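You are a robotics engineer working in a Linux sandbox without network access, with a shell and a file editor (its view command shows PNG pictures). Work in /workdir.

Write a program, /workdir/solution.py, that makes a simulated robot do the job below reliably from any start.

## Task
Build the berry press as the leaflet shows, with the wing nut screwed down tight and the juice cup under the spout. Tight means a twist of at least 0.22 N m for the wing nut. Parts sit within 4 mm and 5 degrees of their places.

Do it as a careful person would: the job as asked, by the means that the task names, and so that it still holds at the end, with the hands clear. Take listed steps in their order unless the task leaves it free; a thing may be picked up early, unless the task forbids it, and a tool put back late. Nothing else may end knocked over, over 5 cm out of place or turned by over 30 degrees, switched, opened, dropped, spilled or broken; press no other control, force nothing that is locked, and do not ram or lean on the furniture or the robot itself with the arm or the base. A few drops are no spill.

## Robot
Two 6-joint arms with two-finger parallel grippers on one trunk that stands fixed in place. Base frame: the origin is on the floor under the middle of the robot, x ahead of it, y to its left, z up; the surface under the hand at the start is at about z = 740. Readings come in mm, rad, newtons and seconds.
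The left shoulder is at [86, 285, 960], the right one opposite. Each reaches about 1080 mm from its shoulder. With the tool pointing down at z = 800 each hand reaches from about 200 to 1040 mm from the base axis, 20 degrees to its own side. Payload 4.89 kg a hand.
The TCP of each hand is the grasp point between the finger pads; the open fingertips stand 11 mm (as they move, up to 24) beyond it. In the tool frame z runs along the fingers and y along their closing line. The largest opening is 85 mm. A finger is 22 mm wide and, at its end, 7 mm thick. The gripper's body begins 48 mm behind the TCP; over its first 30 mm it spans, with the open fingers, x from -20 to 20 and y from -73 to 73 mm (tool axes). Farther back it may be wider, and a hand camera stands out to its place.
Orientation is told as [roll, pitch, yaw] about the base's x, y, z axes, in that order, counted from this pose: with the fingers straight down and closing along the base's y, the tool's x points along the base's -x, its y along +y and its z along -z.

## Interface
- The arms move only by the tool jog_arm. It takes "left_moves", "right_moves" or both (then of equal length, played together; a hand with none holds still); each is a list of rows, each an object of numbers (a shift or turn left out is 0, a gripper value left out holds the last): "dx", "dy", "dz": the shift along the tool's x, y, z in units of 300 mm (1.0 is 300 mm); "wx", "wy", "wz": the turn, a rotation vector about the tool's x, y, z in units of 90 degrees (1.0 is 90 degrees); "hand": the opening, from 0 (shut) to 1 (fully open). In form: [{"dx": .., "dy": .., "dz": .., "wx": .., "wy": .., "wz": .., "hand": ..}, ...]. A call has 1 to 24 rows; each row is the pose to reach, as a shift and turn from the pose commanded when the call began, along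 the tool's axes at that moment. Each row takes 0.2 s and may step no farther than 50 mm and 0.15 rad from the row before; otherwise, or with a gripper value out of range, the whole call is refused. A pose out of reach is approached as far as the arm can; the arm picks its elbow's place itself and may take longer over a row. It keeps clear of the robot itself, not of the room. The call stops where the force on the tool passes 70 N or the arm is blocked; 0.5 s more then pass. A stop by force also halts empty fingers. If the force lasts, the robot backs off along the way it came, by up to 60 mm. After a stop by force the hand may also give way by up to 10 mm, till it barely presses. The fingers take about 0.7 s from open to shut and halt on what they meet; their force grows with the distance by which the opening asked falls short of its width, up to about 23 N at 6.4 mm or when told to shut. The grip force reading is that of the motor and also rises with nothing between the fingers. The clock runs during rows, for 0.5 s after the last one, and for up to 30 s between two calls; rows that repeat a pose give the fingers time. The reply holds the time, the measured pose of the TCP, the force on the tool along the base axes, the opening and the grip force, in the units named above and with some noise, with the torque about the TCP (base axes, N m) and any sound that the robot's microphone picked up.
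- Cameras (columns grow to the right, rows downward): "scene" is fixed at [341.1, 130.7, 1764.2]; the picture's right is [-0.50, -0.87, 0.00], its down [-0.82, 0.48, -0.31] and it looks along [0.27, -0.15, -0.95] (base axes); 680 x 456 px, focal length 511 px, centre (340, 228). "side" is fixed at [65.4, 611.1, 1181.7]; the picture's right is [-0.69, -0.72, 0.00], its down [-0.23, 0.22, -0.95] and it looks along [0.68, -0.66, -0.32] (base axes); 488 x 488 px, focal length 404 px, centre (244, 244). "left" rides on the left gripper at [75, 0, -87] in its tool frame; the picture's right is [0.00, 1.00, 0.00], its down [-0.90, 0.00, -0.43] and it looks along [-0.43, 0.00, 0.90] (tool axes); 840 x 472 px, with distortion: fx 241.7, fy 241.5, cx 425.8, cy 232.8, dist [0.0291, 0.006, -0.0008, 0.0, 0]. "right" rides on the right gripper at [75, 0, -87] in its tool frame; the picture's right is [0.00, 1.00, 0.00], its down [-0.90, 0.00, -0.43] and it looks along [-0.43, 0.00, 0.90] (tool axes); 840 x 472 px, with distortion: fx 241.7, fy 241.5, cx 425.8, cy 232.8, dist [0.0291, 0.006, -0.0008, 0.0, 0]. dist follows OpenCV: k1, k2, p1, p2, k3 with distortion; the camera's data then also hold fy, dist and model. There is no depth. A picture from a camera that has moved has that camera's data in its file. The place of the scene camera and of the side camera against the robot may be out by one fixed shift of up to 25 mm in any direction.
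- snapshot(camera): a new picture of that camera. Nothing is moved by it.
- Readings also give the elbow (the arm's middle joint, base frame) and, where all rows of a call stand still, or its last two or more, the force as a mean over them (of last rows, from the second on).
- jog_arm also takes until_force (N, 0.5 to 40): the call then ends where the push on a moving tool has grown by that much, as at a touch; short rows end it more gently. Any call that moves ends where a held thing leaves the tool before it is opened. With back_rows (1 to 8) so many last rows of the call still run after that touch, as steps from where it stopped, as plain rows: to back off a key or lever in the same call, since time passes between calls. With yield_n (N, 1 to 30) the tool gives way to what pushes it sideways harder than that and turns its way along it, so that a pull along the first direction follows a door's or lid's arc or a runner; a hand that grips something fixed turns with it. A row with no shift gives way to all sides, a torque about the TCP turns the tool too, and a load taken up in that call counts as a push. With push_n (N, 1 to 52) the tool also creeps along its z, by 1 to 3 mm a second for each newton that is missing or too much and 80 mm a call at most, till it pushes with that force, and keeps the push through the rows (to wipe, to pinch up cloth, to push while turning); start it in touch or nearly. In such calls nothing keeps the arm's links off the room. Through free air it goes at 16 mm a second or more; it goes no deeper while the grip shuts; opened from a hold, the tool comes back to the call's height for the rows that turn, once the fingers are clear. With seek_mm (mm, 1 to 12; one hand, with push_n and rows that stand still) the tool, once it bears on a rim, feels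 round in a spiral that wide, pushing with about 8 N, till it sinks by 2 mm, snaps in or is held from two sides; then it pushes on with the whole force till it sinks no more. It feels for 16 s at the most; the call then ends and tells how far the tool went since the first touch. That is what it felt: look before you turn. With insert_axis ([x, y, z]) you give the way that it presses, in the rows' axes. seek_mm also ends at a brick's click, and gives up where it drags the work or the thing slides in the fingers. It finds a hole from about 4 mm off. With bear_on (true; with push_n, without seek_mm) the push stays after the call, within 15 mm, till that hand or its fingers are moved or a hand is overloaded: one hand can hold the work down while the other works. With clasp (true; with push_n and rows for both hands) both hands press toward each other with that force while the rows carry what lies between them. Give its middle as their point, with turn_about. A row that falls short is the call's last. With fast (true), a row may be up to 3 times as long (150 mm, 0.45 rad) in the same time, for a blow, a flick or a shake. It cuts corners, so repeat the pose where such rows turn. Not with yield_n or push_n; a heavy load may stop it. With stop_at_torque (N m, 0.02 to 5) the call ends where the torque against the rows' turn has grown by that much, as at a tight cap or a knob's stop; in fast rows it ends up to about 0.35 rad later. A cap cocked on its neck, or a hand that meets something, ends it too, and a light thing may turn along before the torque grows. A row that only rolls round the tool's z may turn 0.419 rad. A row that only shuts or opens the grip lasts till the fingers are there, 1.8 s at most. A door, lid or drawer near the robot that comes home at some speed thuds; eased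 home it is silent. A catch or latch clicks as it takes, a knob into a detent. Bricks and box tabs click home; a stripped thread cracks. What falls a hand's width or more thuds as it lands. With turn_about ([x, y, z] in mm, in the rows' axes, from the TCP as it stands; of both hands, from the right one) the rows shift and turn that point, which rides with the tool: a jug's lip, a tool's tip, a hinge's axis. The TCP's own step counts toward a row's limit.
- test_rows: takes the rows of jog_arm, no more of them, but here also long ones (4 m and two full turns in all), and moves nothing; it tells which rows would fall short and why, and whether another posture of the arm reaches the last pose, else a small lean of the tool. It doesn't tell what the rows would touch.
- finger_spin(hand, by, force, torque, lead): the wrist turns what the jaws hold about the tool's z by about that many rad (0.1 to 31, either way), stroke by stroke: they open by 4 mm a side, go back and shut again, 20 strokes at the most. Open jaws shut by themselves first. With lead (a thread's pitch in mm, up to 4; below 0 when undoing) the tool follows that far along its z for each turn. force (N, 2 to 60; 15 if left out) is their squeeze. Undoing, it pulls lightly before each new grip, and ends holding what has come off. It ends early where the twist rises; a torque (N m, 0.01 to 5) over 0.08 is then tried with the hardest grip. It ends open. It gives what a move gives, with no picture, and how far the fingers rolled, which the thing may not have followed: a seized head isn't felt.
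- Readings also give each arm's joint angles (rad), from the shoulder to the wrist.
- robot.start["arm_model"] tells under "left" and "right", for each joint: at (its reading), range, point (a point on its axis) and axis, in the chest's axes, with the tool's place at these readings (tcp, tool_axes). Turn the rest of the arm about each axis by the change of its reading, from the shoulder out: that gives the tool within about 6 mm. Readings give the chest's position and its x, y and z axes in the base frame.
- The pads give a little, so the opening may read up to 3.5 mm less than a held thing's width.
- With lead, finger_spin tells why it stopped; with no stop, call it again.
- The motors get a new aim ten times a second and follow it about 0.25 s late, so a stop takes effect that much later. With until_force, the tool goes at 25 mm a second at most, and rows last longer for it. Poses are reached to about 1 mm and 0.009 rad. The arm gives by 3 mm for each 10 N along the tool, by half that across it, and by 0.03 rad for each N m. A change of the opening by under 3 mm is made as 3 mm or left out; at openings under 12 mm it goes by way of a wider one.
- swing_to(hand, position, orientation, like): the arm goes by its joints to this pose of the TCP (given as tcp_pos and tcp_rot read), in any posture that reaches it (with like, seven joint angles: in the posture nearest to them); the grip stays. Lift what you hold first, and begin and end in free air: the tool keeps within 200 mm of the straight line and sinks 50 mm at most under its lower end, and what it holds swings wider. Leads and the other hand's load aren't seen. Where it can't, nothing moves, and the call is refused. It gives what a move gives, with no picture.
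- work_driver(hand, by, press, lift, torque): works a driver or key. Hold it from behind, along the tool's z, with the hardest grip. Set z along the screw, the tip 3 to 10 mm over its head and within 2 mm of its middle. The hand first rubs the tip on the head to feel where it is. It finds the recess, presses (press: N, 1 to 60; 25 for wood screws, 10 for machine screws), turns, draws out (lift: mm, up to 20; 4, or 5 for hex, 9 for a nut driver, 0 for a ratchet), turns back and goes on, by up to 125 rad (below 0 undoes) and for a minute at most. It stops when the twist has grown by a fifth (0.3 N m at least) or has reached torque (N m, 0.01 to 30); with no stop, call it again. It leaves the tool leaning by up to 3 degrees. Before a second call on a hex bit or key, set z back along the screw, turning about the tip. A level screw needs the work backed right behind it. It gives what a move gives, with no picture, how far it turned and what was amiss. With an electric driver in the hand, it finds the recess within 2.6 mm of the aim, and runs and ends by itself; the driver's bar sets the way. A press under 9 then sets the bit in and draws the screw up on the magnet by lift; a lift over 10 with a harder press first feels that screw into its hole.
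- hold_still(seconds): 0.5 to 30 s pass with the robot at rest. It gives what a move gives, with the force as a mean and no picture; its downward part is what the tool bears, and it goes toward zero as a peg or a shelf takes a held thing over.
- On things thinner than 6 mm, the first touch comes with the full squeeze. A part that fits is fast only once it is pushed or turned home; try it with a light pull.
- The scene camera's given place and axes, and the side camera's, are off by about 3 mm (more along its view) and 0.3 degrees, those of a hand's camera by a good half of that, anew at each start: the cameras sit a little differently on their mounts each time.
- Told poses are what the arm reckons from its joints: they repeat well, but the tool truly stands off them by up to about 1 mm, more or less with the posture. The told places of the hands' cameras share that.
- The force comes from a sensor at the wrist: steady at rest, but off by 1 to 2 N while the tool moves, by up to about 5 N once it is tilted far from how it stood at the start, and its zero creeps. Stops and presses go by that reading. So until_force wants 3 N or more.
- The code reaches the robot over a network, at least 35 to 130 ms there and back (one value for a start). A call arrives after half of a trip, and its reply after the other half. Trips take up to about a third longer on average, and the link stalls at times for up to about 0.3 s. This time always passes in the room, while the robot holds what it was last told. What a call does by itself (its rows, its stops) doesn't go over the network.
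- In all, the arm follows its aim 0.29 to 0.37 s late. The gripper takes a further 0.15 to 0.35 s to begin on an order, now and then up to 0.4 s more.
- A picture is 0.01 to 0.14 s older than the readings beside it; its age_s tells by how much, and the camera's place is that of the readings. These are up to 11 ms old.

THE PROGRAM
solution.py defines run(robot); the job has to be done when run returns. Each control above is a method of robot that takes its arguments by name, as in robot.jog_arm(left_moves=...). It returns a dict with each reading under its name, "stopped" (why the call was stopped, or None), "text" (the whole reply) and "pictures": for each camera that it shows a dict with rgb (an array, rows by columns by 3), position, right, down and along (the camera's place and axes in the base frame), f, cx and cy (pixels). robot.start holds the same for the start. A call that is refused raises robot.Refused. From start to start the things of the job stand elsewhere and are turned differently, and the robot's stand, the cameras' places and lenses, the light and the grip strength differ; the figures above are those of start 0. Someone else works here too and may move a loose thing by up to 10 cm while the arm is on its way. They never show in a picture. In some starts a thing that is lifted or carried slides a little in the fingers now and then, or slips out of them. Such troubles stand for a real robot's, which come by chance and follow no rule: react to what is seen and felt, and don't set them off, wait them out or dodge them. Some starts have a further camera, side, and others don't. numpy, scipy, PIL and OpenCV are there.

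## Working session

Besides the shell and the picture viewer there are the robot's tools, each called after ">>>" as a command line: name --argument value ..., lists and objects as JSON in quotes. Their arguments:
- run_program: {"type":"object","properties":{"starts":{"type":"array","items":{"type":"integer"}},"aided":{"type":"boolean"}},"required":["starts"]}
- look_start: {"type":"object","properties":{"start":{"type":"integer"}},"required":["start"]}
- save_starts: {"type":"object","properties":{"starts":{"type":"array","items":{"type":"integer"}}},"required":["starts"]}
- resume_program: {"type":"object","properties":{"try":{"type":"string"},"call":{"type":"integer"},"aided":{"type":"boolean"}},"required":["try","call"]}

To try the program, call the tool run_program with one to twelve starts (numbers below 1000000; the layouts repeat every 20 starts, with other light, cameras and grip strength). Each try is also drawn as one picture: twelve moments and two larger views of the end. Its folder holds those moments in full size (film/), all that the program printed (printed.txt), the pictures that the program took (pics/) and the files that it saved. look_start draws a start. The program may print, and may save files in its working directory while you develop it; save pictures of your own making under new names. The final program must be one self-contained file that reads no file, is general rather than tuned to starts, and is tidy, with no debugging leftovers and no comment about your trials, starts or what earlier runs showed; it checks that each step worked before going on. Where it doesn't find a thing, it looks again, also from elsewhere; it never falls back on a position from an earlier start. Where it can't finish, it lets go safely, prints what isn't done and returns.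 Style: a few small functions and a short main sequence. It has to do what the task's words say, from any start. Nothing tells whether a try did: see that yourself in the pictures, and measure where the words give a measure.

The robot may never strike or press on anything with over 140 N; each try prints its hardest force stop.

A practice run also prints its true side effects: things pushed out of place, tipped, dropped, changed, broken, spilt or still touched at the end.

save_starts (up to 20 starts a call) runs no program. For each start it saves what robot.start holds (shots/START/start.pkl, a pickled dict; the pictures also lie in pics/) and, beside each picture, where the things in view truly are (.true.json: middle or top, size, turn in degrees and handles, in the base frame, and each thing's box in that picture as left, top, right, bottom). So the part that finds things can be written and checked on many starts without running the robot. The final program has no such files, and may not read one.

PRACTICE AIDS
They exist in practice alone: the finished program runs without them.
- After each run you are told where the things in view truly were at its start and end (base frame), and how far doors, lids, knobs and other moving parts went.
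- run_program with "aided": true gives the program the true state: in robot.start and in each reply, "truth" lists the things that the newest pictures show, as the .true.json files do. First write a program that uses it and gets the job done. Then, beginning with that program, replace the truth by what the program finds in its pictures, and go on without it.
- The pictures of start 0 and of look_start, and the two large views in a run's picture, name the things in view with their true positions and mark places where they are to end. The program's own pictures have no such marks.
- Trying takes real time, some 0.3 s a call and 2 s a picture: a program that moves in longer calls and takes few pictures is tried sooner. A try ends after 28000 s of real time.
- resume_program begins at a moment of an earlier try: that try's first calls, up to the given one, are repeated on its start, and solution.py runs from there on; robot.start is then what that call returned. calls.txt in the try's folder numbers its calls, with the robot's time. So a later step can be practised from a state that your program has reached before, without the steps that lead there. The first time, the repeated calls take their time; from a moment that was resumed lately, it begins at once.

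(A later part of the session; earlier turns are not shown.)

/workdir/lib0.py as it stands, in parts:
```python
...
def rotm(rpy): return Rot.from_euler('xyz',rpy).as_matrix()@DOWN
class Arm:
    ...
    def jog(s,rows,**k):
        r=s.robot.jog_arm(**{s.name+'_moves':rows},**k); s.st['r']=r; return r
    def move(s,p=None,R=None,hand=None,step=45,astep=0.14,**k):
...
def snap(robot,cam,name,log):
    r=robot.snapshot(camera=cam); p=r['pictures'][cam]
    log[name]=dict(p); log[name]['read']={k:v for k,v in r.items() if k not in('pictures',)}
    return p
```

View /workdir/v/leaf2.png

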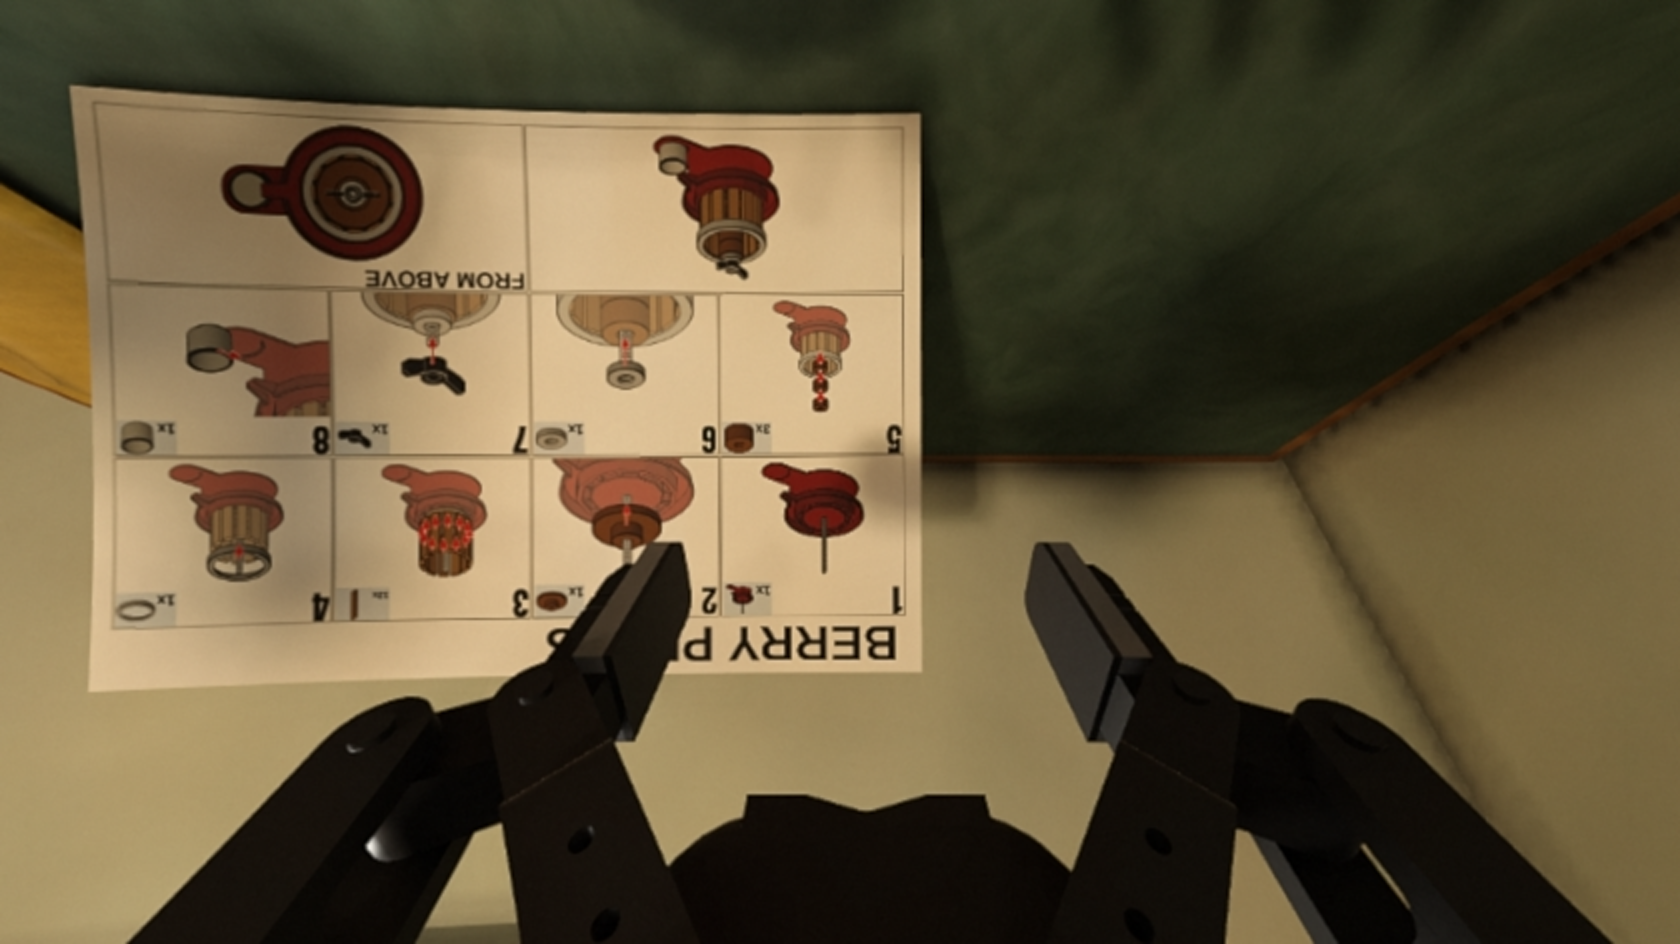

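View /workdir/v/base4.png

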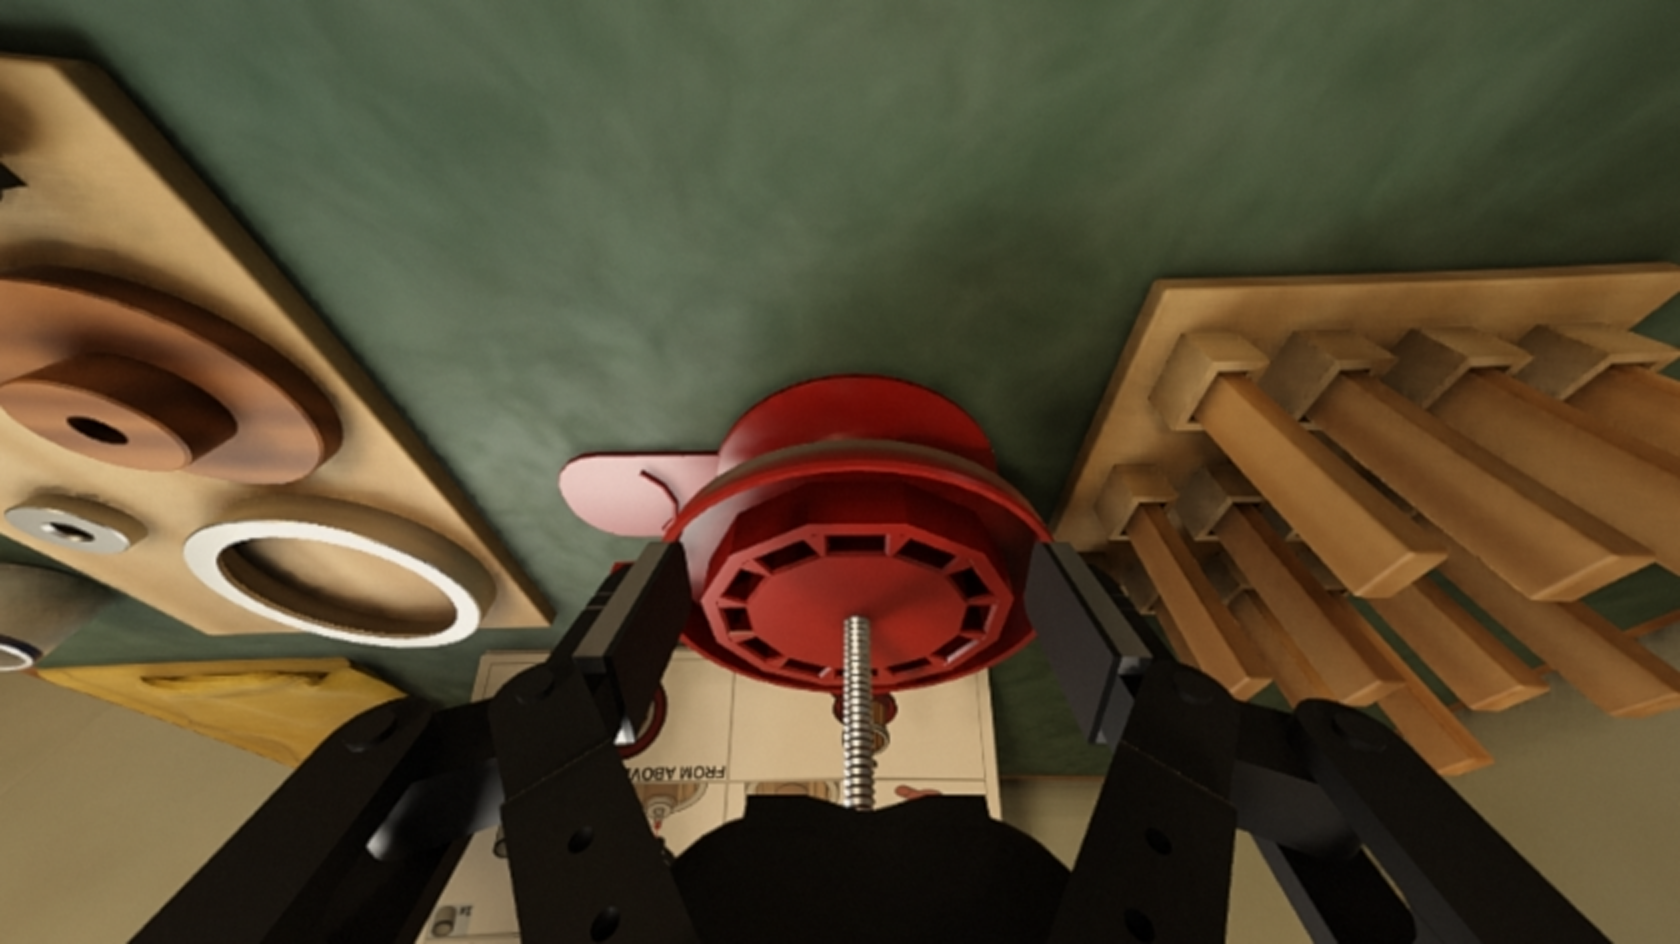

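View /workdir/v/tray1.png

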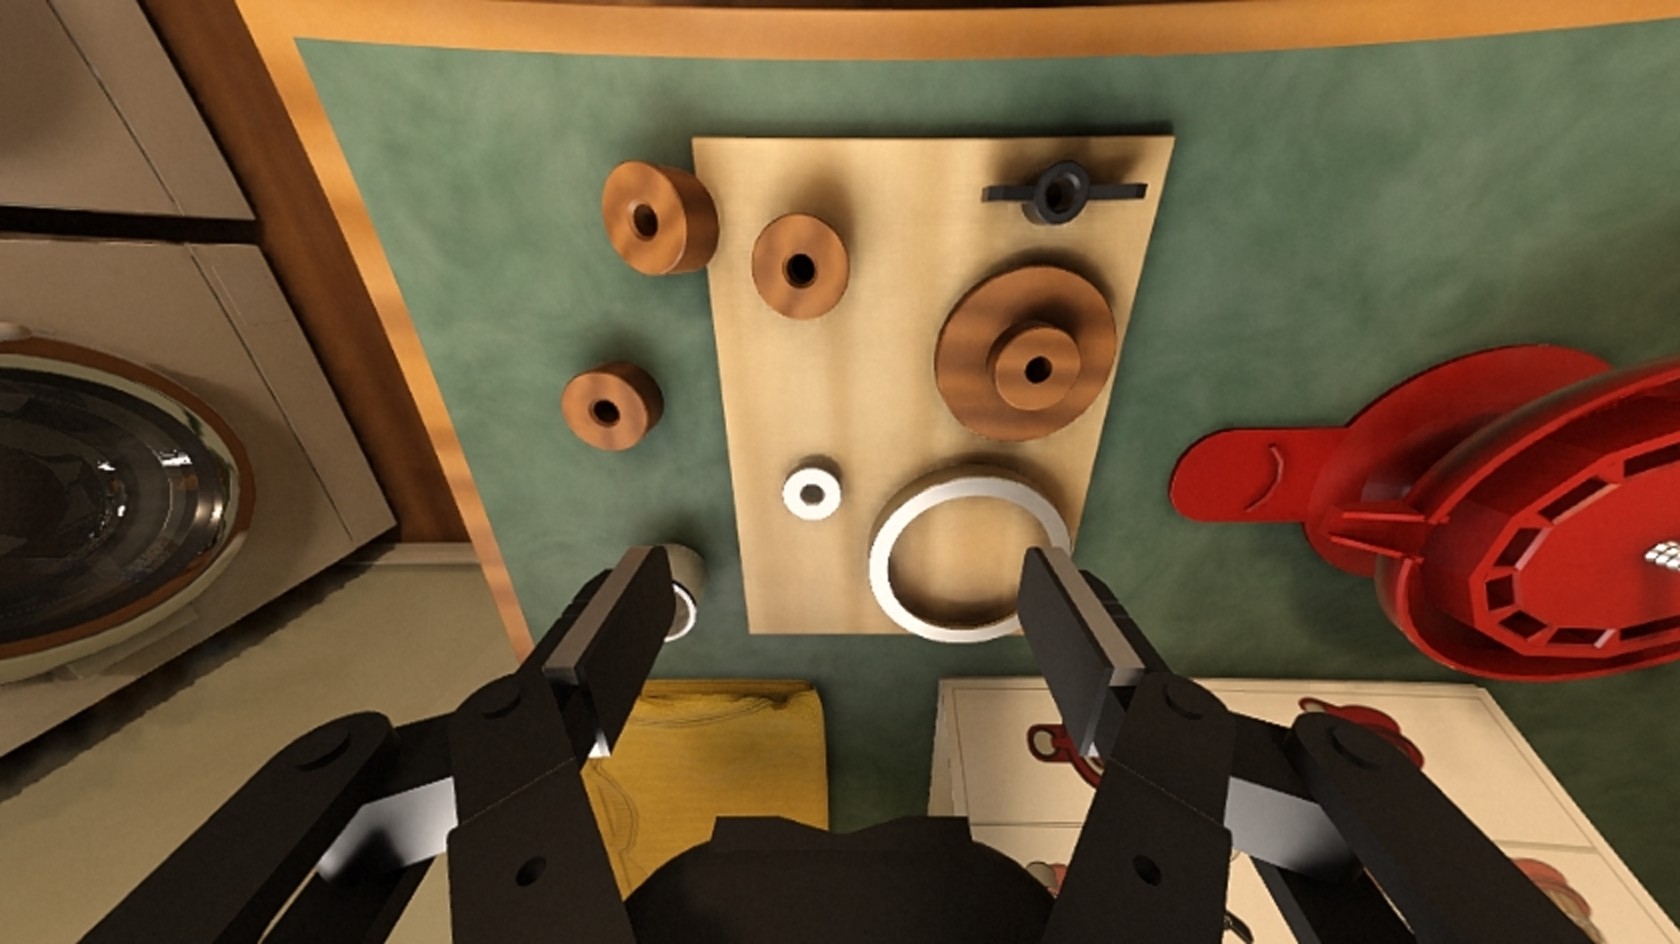

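```bash
cd /workdir; cat > vt.py <<'EOF'
import pickle,cv2,numpy as np
def load(run): return pickle.load(open(f'runs/{run}/log.pkl','rb'))
def crop(p,box,s=3,rot=False,gain=1.0):
    x0,y0,x1,y1=box; im=p['rgb'][y0:y1,x0:x1,::-1]
    im=cv2.resize(im,None,fx=s,fy=s,interpolation=cv2.INTER_CUBIC)
    im=np.clip(im.astype(float)*gain,0,255).astype(np.uint8)
    return im[::-1,::-1].copy() if rot else im
def grid(ims,cols):
    h=max(i.shape[0] for i in ims); w=max(i.shape[1] for i in ims); rows=(len(ims)+cols-1)//cols
    out=np.zeros((rows*h,cols*w,3),np.uint8)
    for j,im in enumerate(ims):
        if im.ndim==2: im=cv2.cvtColor(im,cv2.COLOR_GRAY2BGR)
        out[(j//cols)*h:(j//cols)*h+im.shape[0],(j%cols)*w:(j%cols)*w+im.shape[1]]=im
    return out
EOF
python3 -c "
from vt import *
log=load('002_start0')
cv2.imwrite('v/a.png',crop(log['leaf3'],(200,40,660,350),3.4,True,1.4))
cv2.imwrite('v/b.png',grid([crop(log[k],(220,60,640,360),2) for k in ['tray2','tray3','tray4','tray5']],2))
cv2.imwrite('v/c.png',grid([crop(log[k],(220,60,640,400),2) for k in ['base1','base2','rack2','spout1']],2))
"
```

```text
(no output)
```

View /workdir/v/a.png

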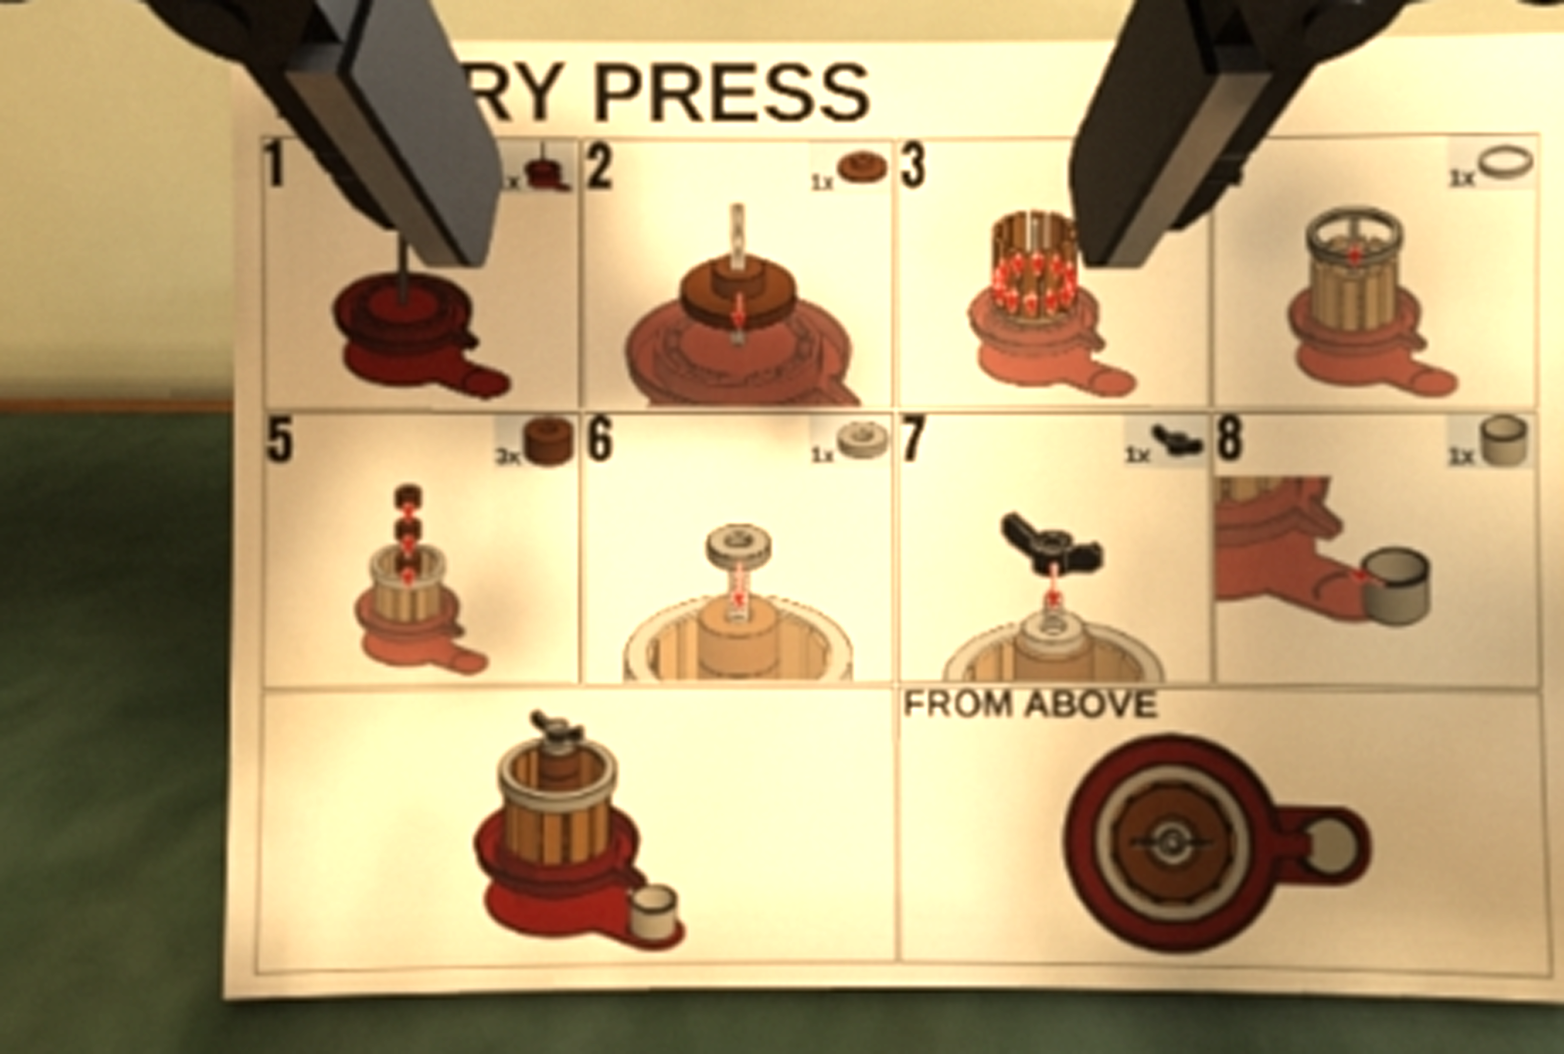

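View /workdir/v/b.png

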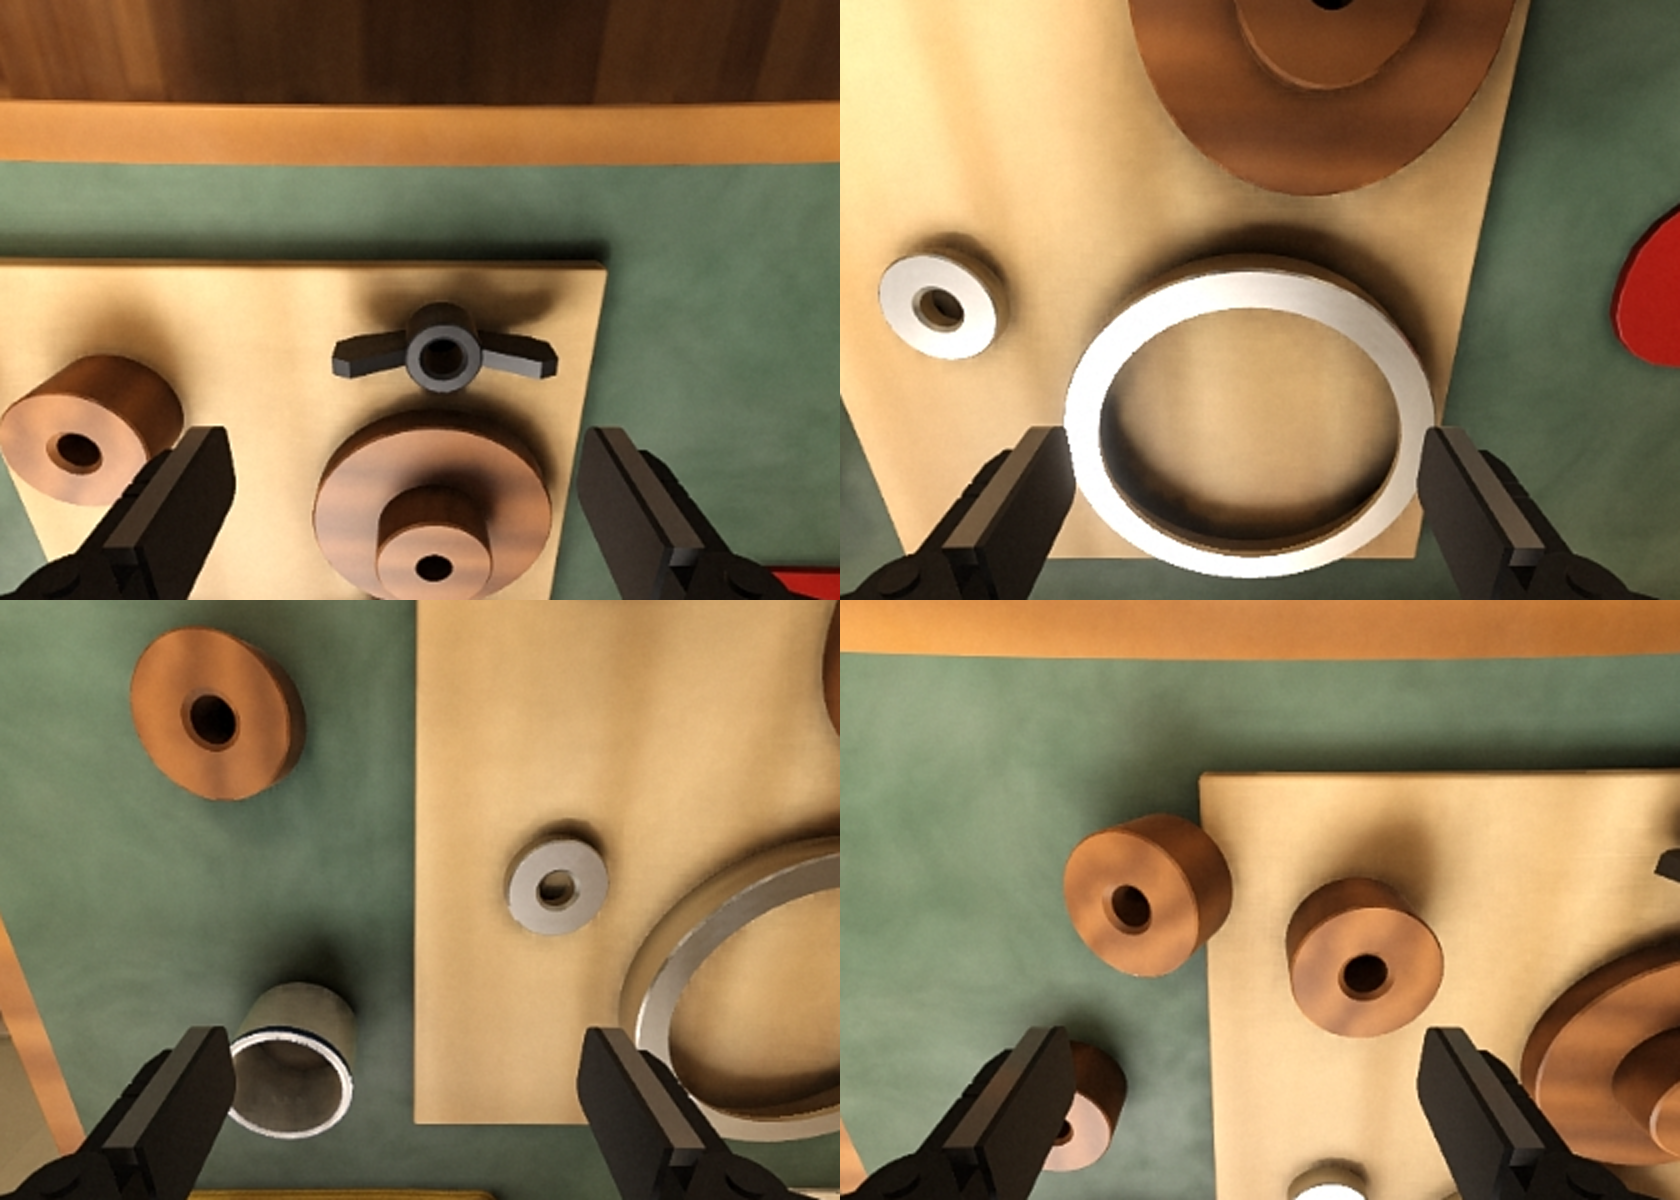

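View /workdir/v/c.png

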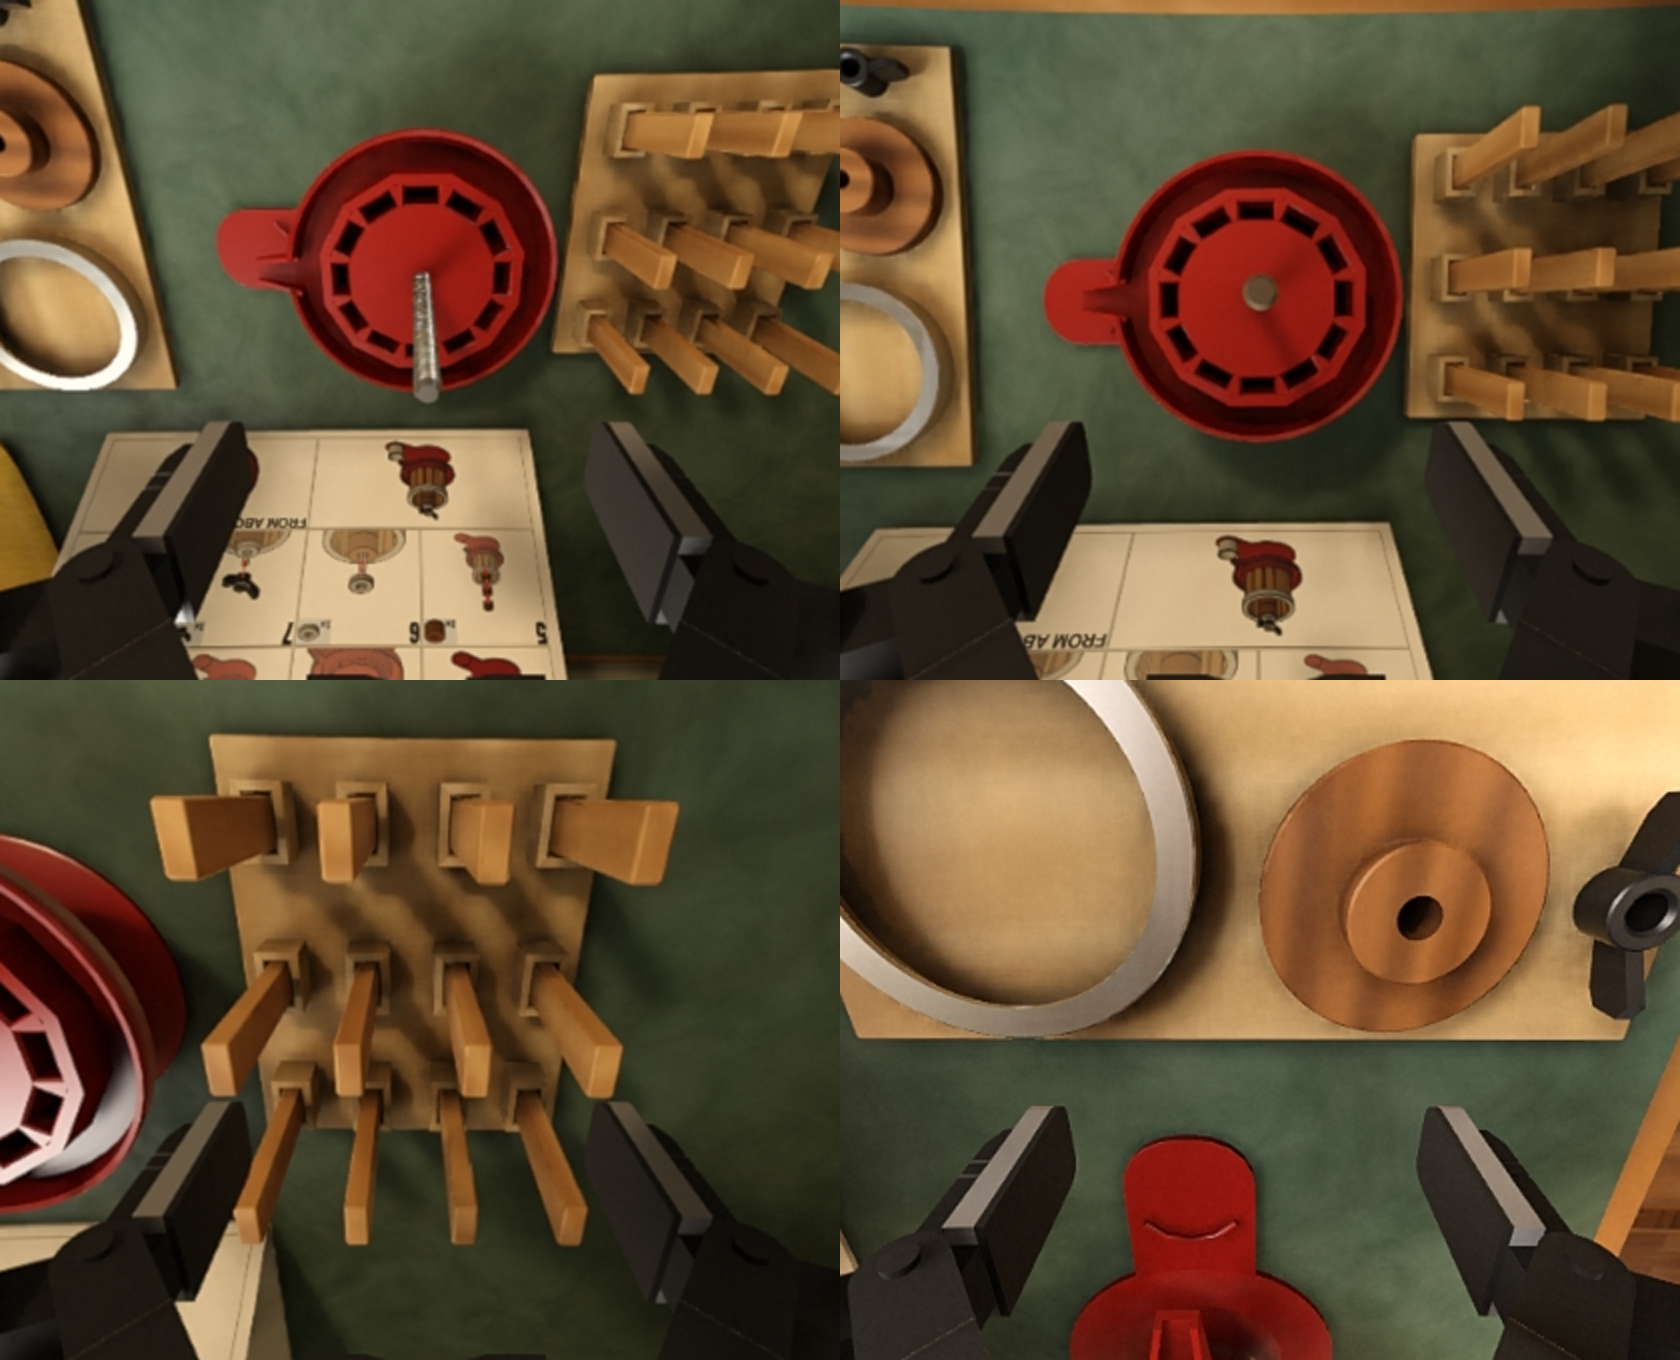

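View /workdir/v/spout2.png

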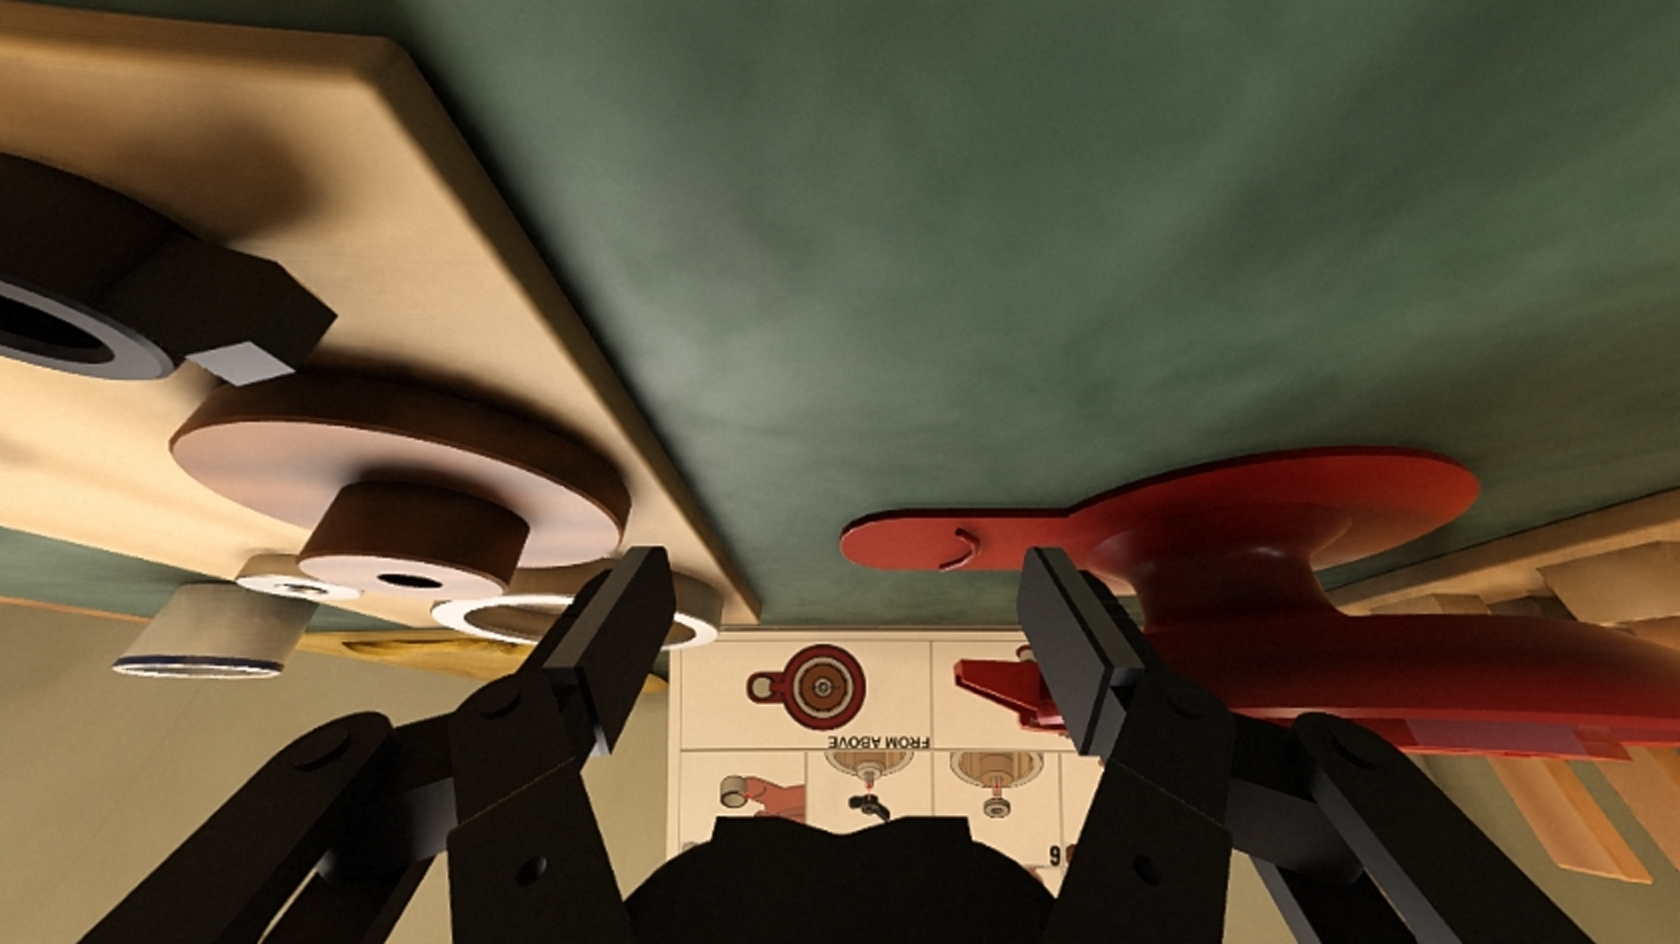

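```bash
cd /workdir; cat >> vt.py <<'EOF'
from scipy.spatial.transform import Rotation as Rot
class Cam:
    def __init__(s,p,corr=None):
        s.p=p; s.o=np.array(p['position'],float); A=np.array([p['right'],p['down'],p['along']],float).T
        u,_,vt=np.linalg.svd(A); s.A=u@vt
        if corr is not None:
            s.o=s.o+s.A@np.array(corr[:3]); s.A=s.A@Rot.from_rotvec(corr[3:6]).as_matrix()
        s.K=np.array([[p['f'],0,p['cx']],[0,p.get('fy',p['f']),p['cy']],[0,0,1.]]); s.d=np.array(p.get('dist',np.zeros(5)),float)
    def proj(s,P):
        q=(np.asarray(P,float)-s.o)@s.A; x=q[...,0]/q[...,2]; y=q[...,1]/q[...,2]; r=x*x+y*y
        k1,k2,p1,p2,k3=s.d; g=1+r*(k1+r*(k2+r*k3))
        return np.stack([s.K[0,0]*(x*g+2*p1*x*y+p2*(r+2*x*x))+s.K[0,2],s.K[1,1]*(y*g+p1*(r+2*y*y)+2*p2*x*y)+s.K[1,2]],-1)
    def ray(s,uv):
        n=cv2.undistortPoints(np.array(uv,float).reshape(-1,1,2),s.K,s.d).reshape(-1,2)
        d=np.c_[n,np.ones(len(n))]@s.A.T; return d/np.linalg.norm(d,axis=1)[:,None]
    def onz(s,uv,z):
        d=s.ray(uv); return s.o+d*((z-s.o[2])/d[:,2])[:,None]
    def ortho(s,c,z,half,res):
        g=np.arange(-half,half,res); X,Y=np.meshgrid(c[0]+g,c[1]+g,indexing='ij')
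        uv=s.proj(np.stack([X,Y,np.full_like(X,z)],-1)).astype(np.float32)
        return cv2.remap(s.p['rgb'],uv[...,0],uv[...,1],cv2.INTER_CUBIC)
def tri(cams,uvs):
    A=np.zeros((3,3)); b=np.zeros(3)
    for c,uv in zip(cams,uvs):
        d=c.ray([uv])[0]; M=np.eye(3)-np.outer(d,d); A+=M; b+=M@c.o
    return np.linalg.solve(A,b)
EOF
python3 -c "
from vt import *
log=load('002_start0')
C={k:Cam(p) for k,p in log.items()}
def pix(x,y,ox=0,oy=0): return (220+(x-ox)/2,60+(y-oy)/2)
# pocket centres, near and far
print('near pocket',tri([C['base1'],C['base2'],C['base4']],[pix(420,193),pix(1258,210,840),(855/2,545/2)]))
print('rod foot',tri([C['base1'],C['base4']],[pix(421,277),(857/2,620/2)]))
print('rod top',tri([C['base1'],C['base2']],[pix(427,391),pix(1260,293,840)]))
for z in (820,825,830):
  print(z,C['base2'].onz([pix(1258,210,840),pix(1258,385,840),pix(1170,298,840),pix(1344,297,840)],z).round(1).tolist())
print('tray', [ (k,C[k].o.round(1).tolist()) for k in C])
"

```

```text
near pocket [671.59817858 126.23304392 823.67506607]
rod foot [725.97384453 126.81654744 825.09868657]
rod top [728.91241276 126.88162275 972.70292977]
820 [[671.7, 127.3, 820.0], [784.5, 127.6, 820.0], [727.6, 70.4, 820.0], [726.9, 183.1, 820.0]]
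825 [[672.7, 127.3, 825.0], [783.7, 127.5, 825.0], [727.7, 71.3, 825.0], [727.0, 182.1, 825.0]]
830 [[673.7, 127.3, 830.0], [782.9, 127.5, 830.0], [727.8, 72.2, 830.0], [727.1, 181.2, 830.0]]
tray [('leaf1', [687.5, 179.9, 1090.9]), ('leaf2', [778.1, 200.6, 1039.6]), ('leaf3', [778.1, 59.7, 1040.2]), ('base1', [624.3, 120.7, 1147.0]), ('base2', [733.8, 125.0, 1134.9]), ('base3', [543.8, 125.4, 1107.0]), ('base4', [521.5, 124.6, 941.5]), ('rack1', [623.9, 340.1, 1107.1]), ('rack2', [624.0, 340.0, 1007.8]), ('tray1', [585.7, -260.6, 1038.0]), ('tray2', [495.1, -171.2, 917.4]), ('tray3', [675.3, -180.5, 918.0]), ('tray4', [676.0, -341.0, 938.1]), ('tray5', [525.2, -320.2, 916.9]), ('spout1', [700.6, -195.2, 938.1]), ('spout2', [509.0, -40.9, 830.4])]
```

```bash
cd /workdir; cat > body.py <<'EOF'
import time
def settle(a,n=2): return a.jog([{}]*n)
def run(robot):
    t0=time.time()
    st={'r':robot.start}; L=Arm(robot,'left',st); Rr=Arm(robot,'right',st); log={}
    c=np.array([728.3,125.5])
    def look(a,name,p,R):
        r=a.move(p,R); p1=a.pos; r=settle(a); p2=a.pos; snap(robot,a.name,name,log); print(name,np.round(p,1),p1,p2,log[name]['read'][a.name+'_tcp_pos'],r['stopped'],round(time.time()-t0,1))
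    Rr.move([600,-330,1080])
    for i,yaw in enumerate([0,-1.2,-2.4,1.2,2.4]):
        R=rotm([0,0,yaw]); look(L,f'L{i}',np.r_[c,1012]-R[:,0]*20,R)
    for i,yaw in enumerate([1.57,0]):
        R=rotm([0,0,yaw]); 
        L.move(np.r_[c,1012]+R[:,0]*65,R)
        look(L,f'Llow{i}',np.r_[c,900]+R[:,0]*65,R)
        L.move(np.r_[c,1012]+R[:,0]*65,R)
    # touch rod top and ring
    L.move(np.r_[c,1020],rotm([0,0,0]),hand=0); L.jog([{'hand':0}]*5); snap(robot,'left','Lshut',log)
    L.move(np.r_[c,1008])
    r=L.jog([{'dz':i*2/300} for i in range(1,10)],until_force=4); print('rod',r['text'])
    r=settle(L,3); print(r['left_tcp_pos'],r['left_wrist_force'])
    L.move(np.r_[c,1020]); L.move(np.r_[c+[-35,0],1020],rotm([0,0,0]));
    L.move([600,380,1050],rotm([0,0,0]),hand=1)
    for i,yaw in enumerate([0,-1.2,-2.4,1.2,2.4]):
        R=rotm([0,0,yaw]); look(Rr,f'R{i}',np.r_[c,1012]-R[:,0]*20,R)
    Rr.move([728,-12,1012],rotm([0,0,1.57]))
    look(Rr,'Rspout',[728,-30,850],rotm([0,0,1.57]))
    Rr.move([728,-40,900],rotm([0,0,0]))
    for nm,p in dict(nut=[572,-162],board=[647,-162],hoop=[784,-180],washer=[738,-278],cup=[811,-378],spacer=[599,-284]).items():
        for i,yaw in enumerate([0,1.57]):
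            R=rotm([0,0,yaw]); look(Rr,f'{nm}{i}',np.r_[p,830]-R[:,0]*(10 if i==0 else -15),R)
    pickle.dump(log,open('log.pkl','wb'))
EOF
cat lib0.py body.py > solution.py
```

```text
(no output)
```

>>> run_program --starts '[0]'

```text
start 0: the program crashed; ended at 7 s after 4 calls; force stops 0; side effects: none; picture: runs/003_start0/film.png
truly, at the start (base frame, mm): press base middle [729.0, 88.0, 858.0], turned -89.0 degrees; stave middle [637.0, 408.0, 807.0], turned -90.0 degrees; stave middle [637.0, 362.0, 807.0], turned -90.0 degrees; stave middle [637.0, 317.0, 807.0], turned -90.0 degrees; stave middle [637.0, 272.0, 807.0], turned -90.0 degrees; stave middle [712.0, 408.0, 807.0], turned -90.0 degrees; stave middle [712.0, 362.0, 807.0], turned -90.0 degrees; stave middle [712.0, 317.0, 807.0], turned -90.0 degrees; stave middle [712.0, 272.0, 807.0], turned -90.0 degrees; stave middle [787.0, 408.0, 807.0], turned -90.0 degrees; stave middle [787.0, 362.0, 807.0], turned -90.0 degrees; stave middle [787.0, 317.0, 807.0], turned -90.0 degrees; stave middle [787.0, 272.0, 807.0], turned -90.0 degrees; hoop middle [784.0, -180.0, 761.0], turned -90.0 degrees; pressing board middle [647.0, -162.0, 769.0], turned -90.0 degrees; spacer block middle [599.0, -284.0, 766.0], turned -165.0 degrees
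truly, at the end (base frame, mm): press base middle [729.0, 88.0, 858.0], turned -89.0 degrees; stave middle [637.0, 408.0, 807.0], turned -90.0 degrees; stave middle [637.0, 362.0, 807.0], turned -90.0 degrees; stave middle [637.0, 317.0, 807.0], turned -90.0 degrees; stave middle [637.0, 272.0, 807.0], turned -90.0 degrees; stave middle [712.0, 408.0, 807.0], turned -90.0 degrees; stave middle [712.0, 362.0, 807.0], turned -90.0 degrees; stave middle [712.0, 317.0, 807.0], turned -90.0 degrees; stave middle [712.0, 272.0, 807.0], turned -90.0 degrees; stave middle [787.0, 408.0, 807.0], turned -90.0 degrees; stave middle [787.0, 362.0, 807.0], turned -90.0 degrees; stave middle [787.0, 317.0, 807.0], turned -90.0 degrees; stave middle [787.0, 272.0, 807.0], turned -90.0 degrees; hoop middle [784.0, -180.0, 761.0], turned -90.0 degrees; pressing board middle [647.0, -162.0, 769.0], turned -90.0 degrees; spacer block middle [599.0, -284.0, 766.0], turned -165.0 degrees
Traceback (most recent call last):
  File "solution.py", line 42, in run
    R=rotm([0,0,yaw]); look(L,f'L{i}',np.r_[c,1012]-R[:,0]*20,R)
                       ~~~~^^^^^^^^^^^^^^^^^^^^^^^^^^^^^^^^^^^^^
  File "solution.py", line 39, in look
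    r=a.move(p,R); p1=a.pos; r=settle(a); p2=a.pos; snap(robot,a.name,name,log); print(name,np.round(p,1),p1,p2,log[name]['read'][a.name+'_tcp_pos'],r['stopped'],round(time.time()-t0,1))
                                                                                                                ~~~~~~~~~~~~~~~~~^^^^^^^^^^^^^^^^^^^
KeyError: 'left_tcp_pos'
```

```bash
cd /workdir; ls runs; cat runs/*/printed.txt | tail -60 | cut -c1-170
```

```text
002_start0
003_start0
right_grip_width: 85.2
right_finger_force: 0.0
right_joint angles: [0.108, 0.115, 0.0, 1.606, 1.721, 1.569, 0.108]
right_elbow: [108.1, -408.0, 1382.0]
left joints allow a turn about the tool's z of: [3.142, -2.793]
chest position: [0.1, -0.0, 960.2]
chest axes: [[1.0, -0.0001, 0.0], [0.0001, 1.0, 0.0001], [0.0, -0.0001, 1.0]]
['stopped', 'text', 'time', 'left_tcp_pos', 'left_tcp_rot', 'left_wrist_force', 'left_ft_torque', 'left_grip_width', 'left_finger_force', 'left_joint angles', 'left_elbow
time: 3.5
left_tcp_pos: [799.2, 179.9, 1060.8]
left_tcp_rot: [-0.004, -0.593, 0.0]
left_wrist_force: [1.3, 0.2, 0.9]
left_ft_torque: [-0.03, 0.24, 0.01]
left_grip_width: 85.2
left_finger_force: 0.1
left_joint angles: [0.169, 0.45, 0.0, 1.477, 2.515, 1.663, 0.141]
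left_elbow: [241.0, 381.9, 1343.0]
right_tcp_pos: [578.7, -228.2, 1081.4]
right_tcp_rot: [0.001, 0.0, 0.0]
right_wrist_force: [0.3, -0.1, 0.1]
right_ft_torque: [0.01, 0.04, -0.01]
right_grip_width: 85.2
right_finger_force: 0.0
right_joint angles: [0.108, 0.115, 0.0, 1.606, 1.721, 1.569, 0.108]
right_elbow: [108.1, -408.0, 1382.0]
left joints allow a turn about the tool's z of: [3.142, -2.793]
chest position: [0.1, 0.1, 960.2]
chest axes: [[1.0, 0.0, 0.0], [0.0, 1.0, 0.0], [0.0, 0.0, 1.0]]
time: 38.1
left_tcp_pos: [640.1, 399.9, 1049.7]
left_tcp_rot: [-0.001, 0.002, -0.002]
left_wrist_force: [0.2, 0.0, 0.2]
left_ft_torque: [-0.01, 0.02, 0.0]
left_grip_width: 85.2
left_finger_force: 0.1
left_joint angles: [-0.199, 0.195, 0.0, 1.595, 1.789, 1.569, -0.201]
left_elbow: [141.9, 429.0, 1377.0]
right_tcp_pos: [620.1, -39.8, 800.5]
right_tcp_rot: [0.002, -0.6, 0.002]
right_wrist_force: [-2.0, 0.6, 1.3]
right_ft_torque: [-0.08, -0.15, -0.01]
right_grip_width: 85.2
right_finger_force: 0.0
right_joint angles: [0.492, 0.689, 0.0, 1.927, 3.163, 1.84, 0.415]
right_elbow: [295.0, -286.0, 1288.2]
right joints allow a turn about the tool's z of: [2.618, -3.316]
chest position: [0.1, 0.1, 960.2]
chest axes: [[1.0, 0.0, 0.0], [0.0, 1.0, 0.0], [0.0, 0.0, 1.0]]
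Traceback (most recent call last):
  File "solution.py", line 42, in run
    R=rotm([0,0,yaw]); look(L,f'L{i}',np.r_[c,1012]-R[:,0]*20,R)
                       ~~~~^^^^^^^^^^^^^^^^^^^^^^^^^^^^^^^^^^^^^
  File "solution.py", line 39, in look
    r=a.move(p,R); p1=a.pos; r=settle(a); p2=a.pos; snap(robot,a.name,name,log); print(name,np.round(p,1),p1,p2,log[name]['read'][a.name+'_tcp_pos'],r['stopped'],round(ti
                                                                                                                ~~~~~~~~~~~~~~~~~^^^^^^^^^^^^^^^^^^^
KeyError: 'left_tcp_pos'
```

```bash
cd /workdir; sed -i "s/log\[name\]\['read'\]\[a.name+'_tcp_pos'\],//; s/snap(robot,a.name,name,log); print/snap(robot,a.name,name,log); log[name]['tcp']=(a.pos,a.R); print/" body.py; cat lib0.py body.py > solution.py; python3 -c "
from vt import *
print(load('002_start0')['tray1']['read']['text'], list(load('002_start0')['tray1']['read']))"
```

```text
taken ['stopped', 'text', 'taken', 'truth']
```

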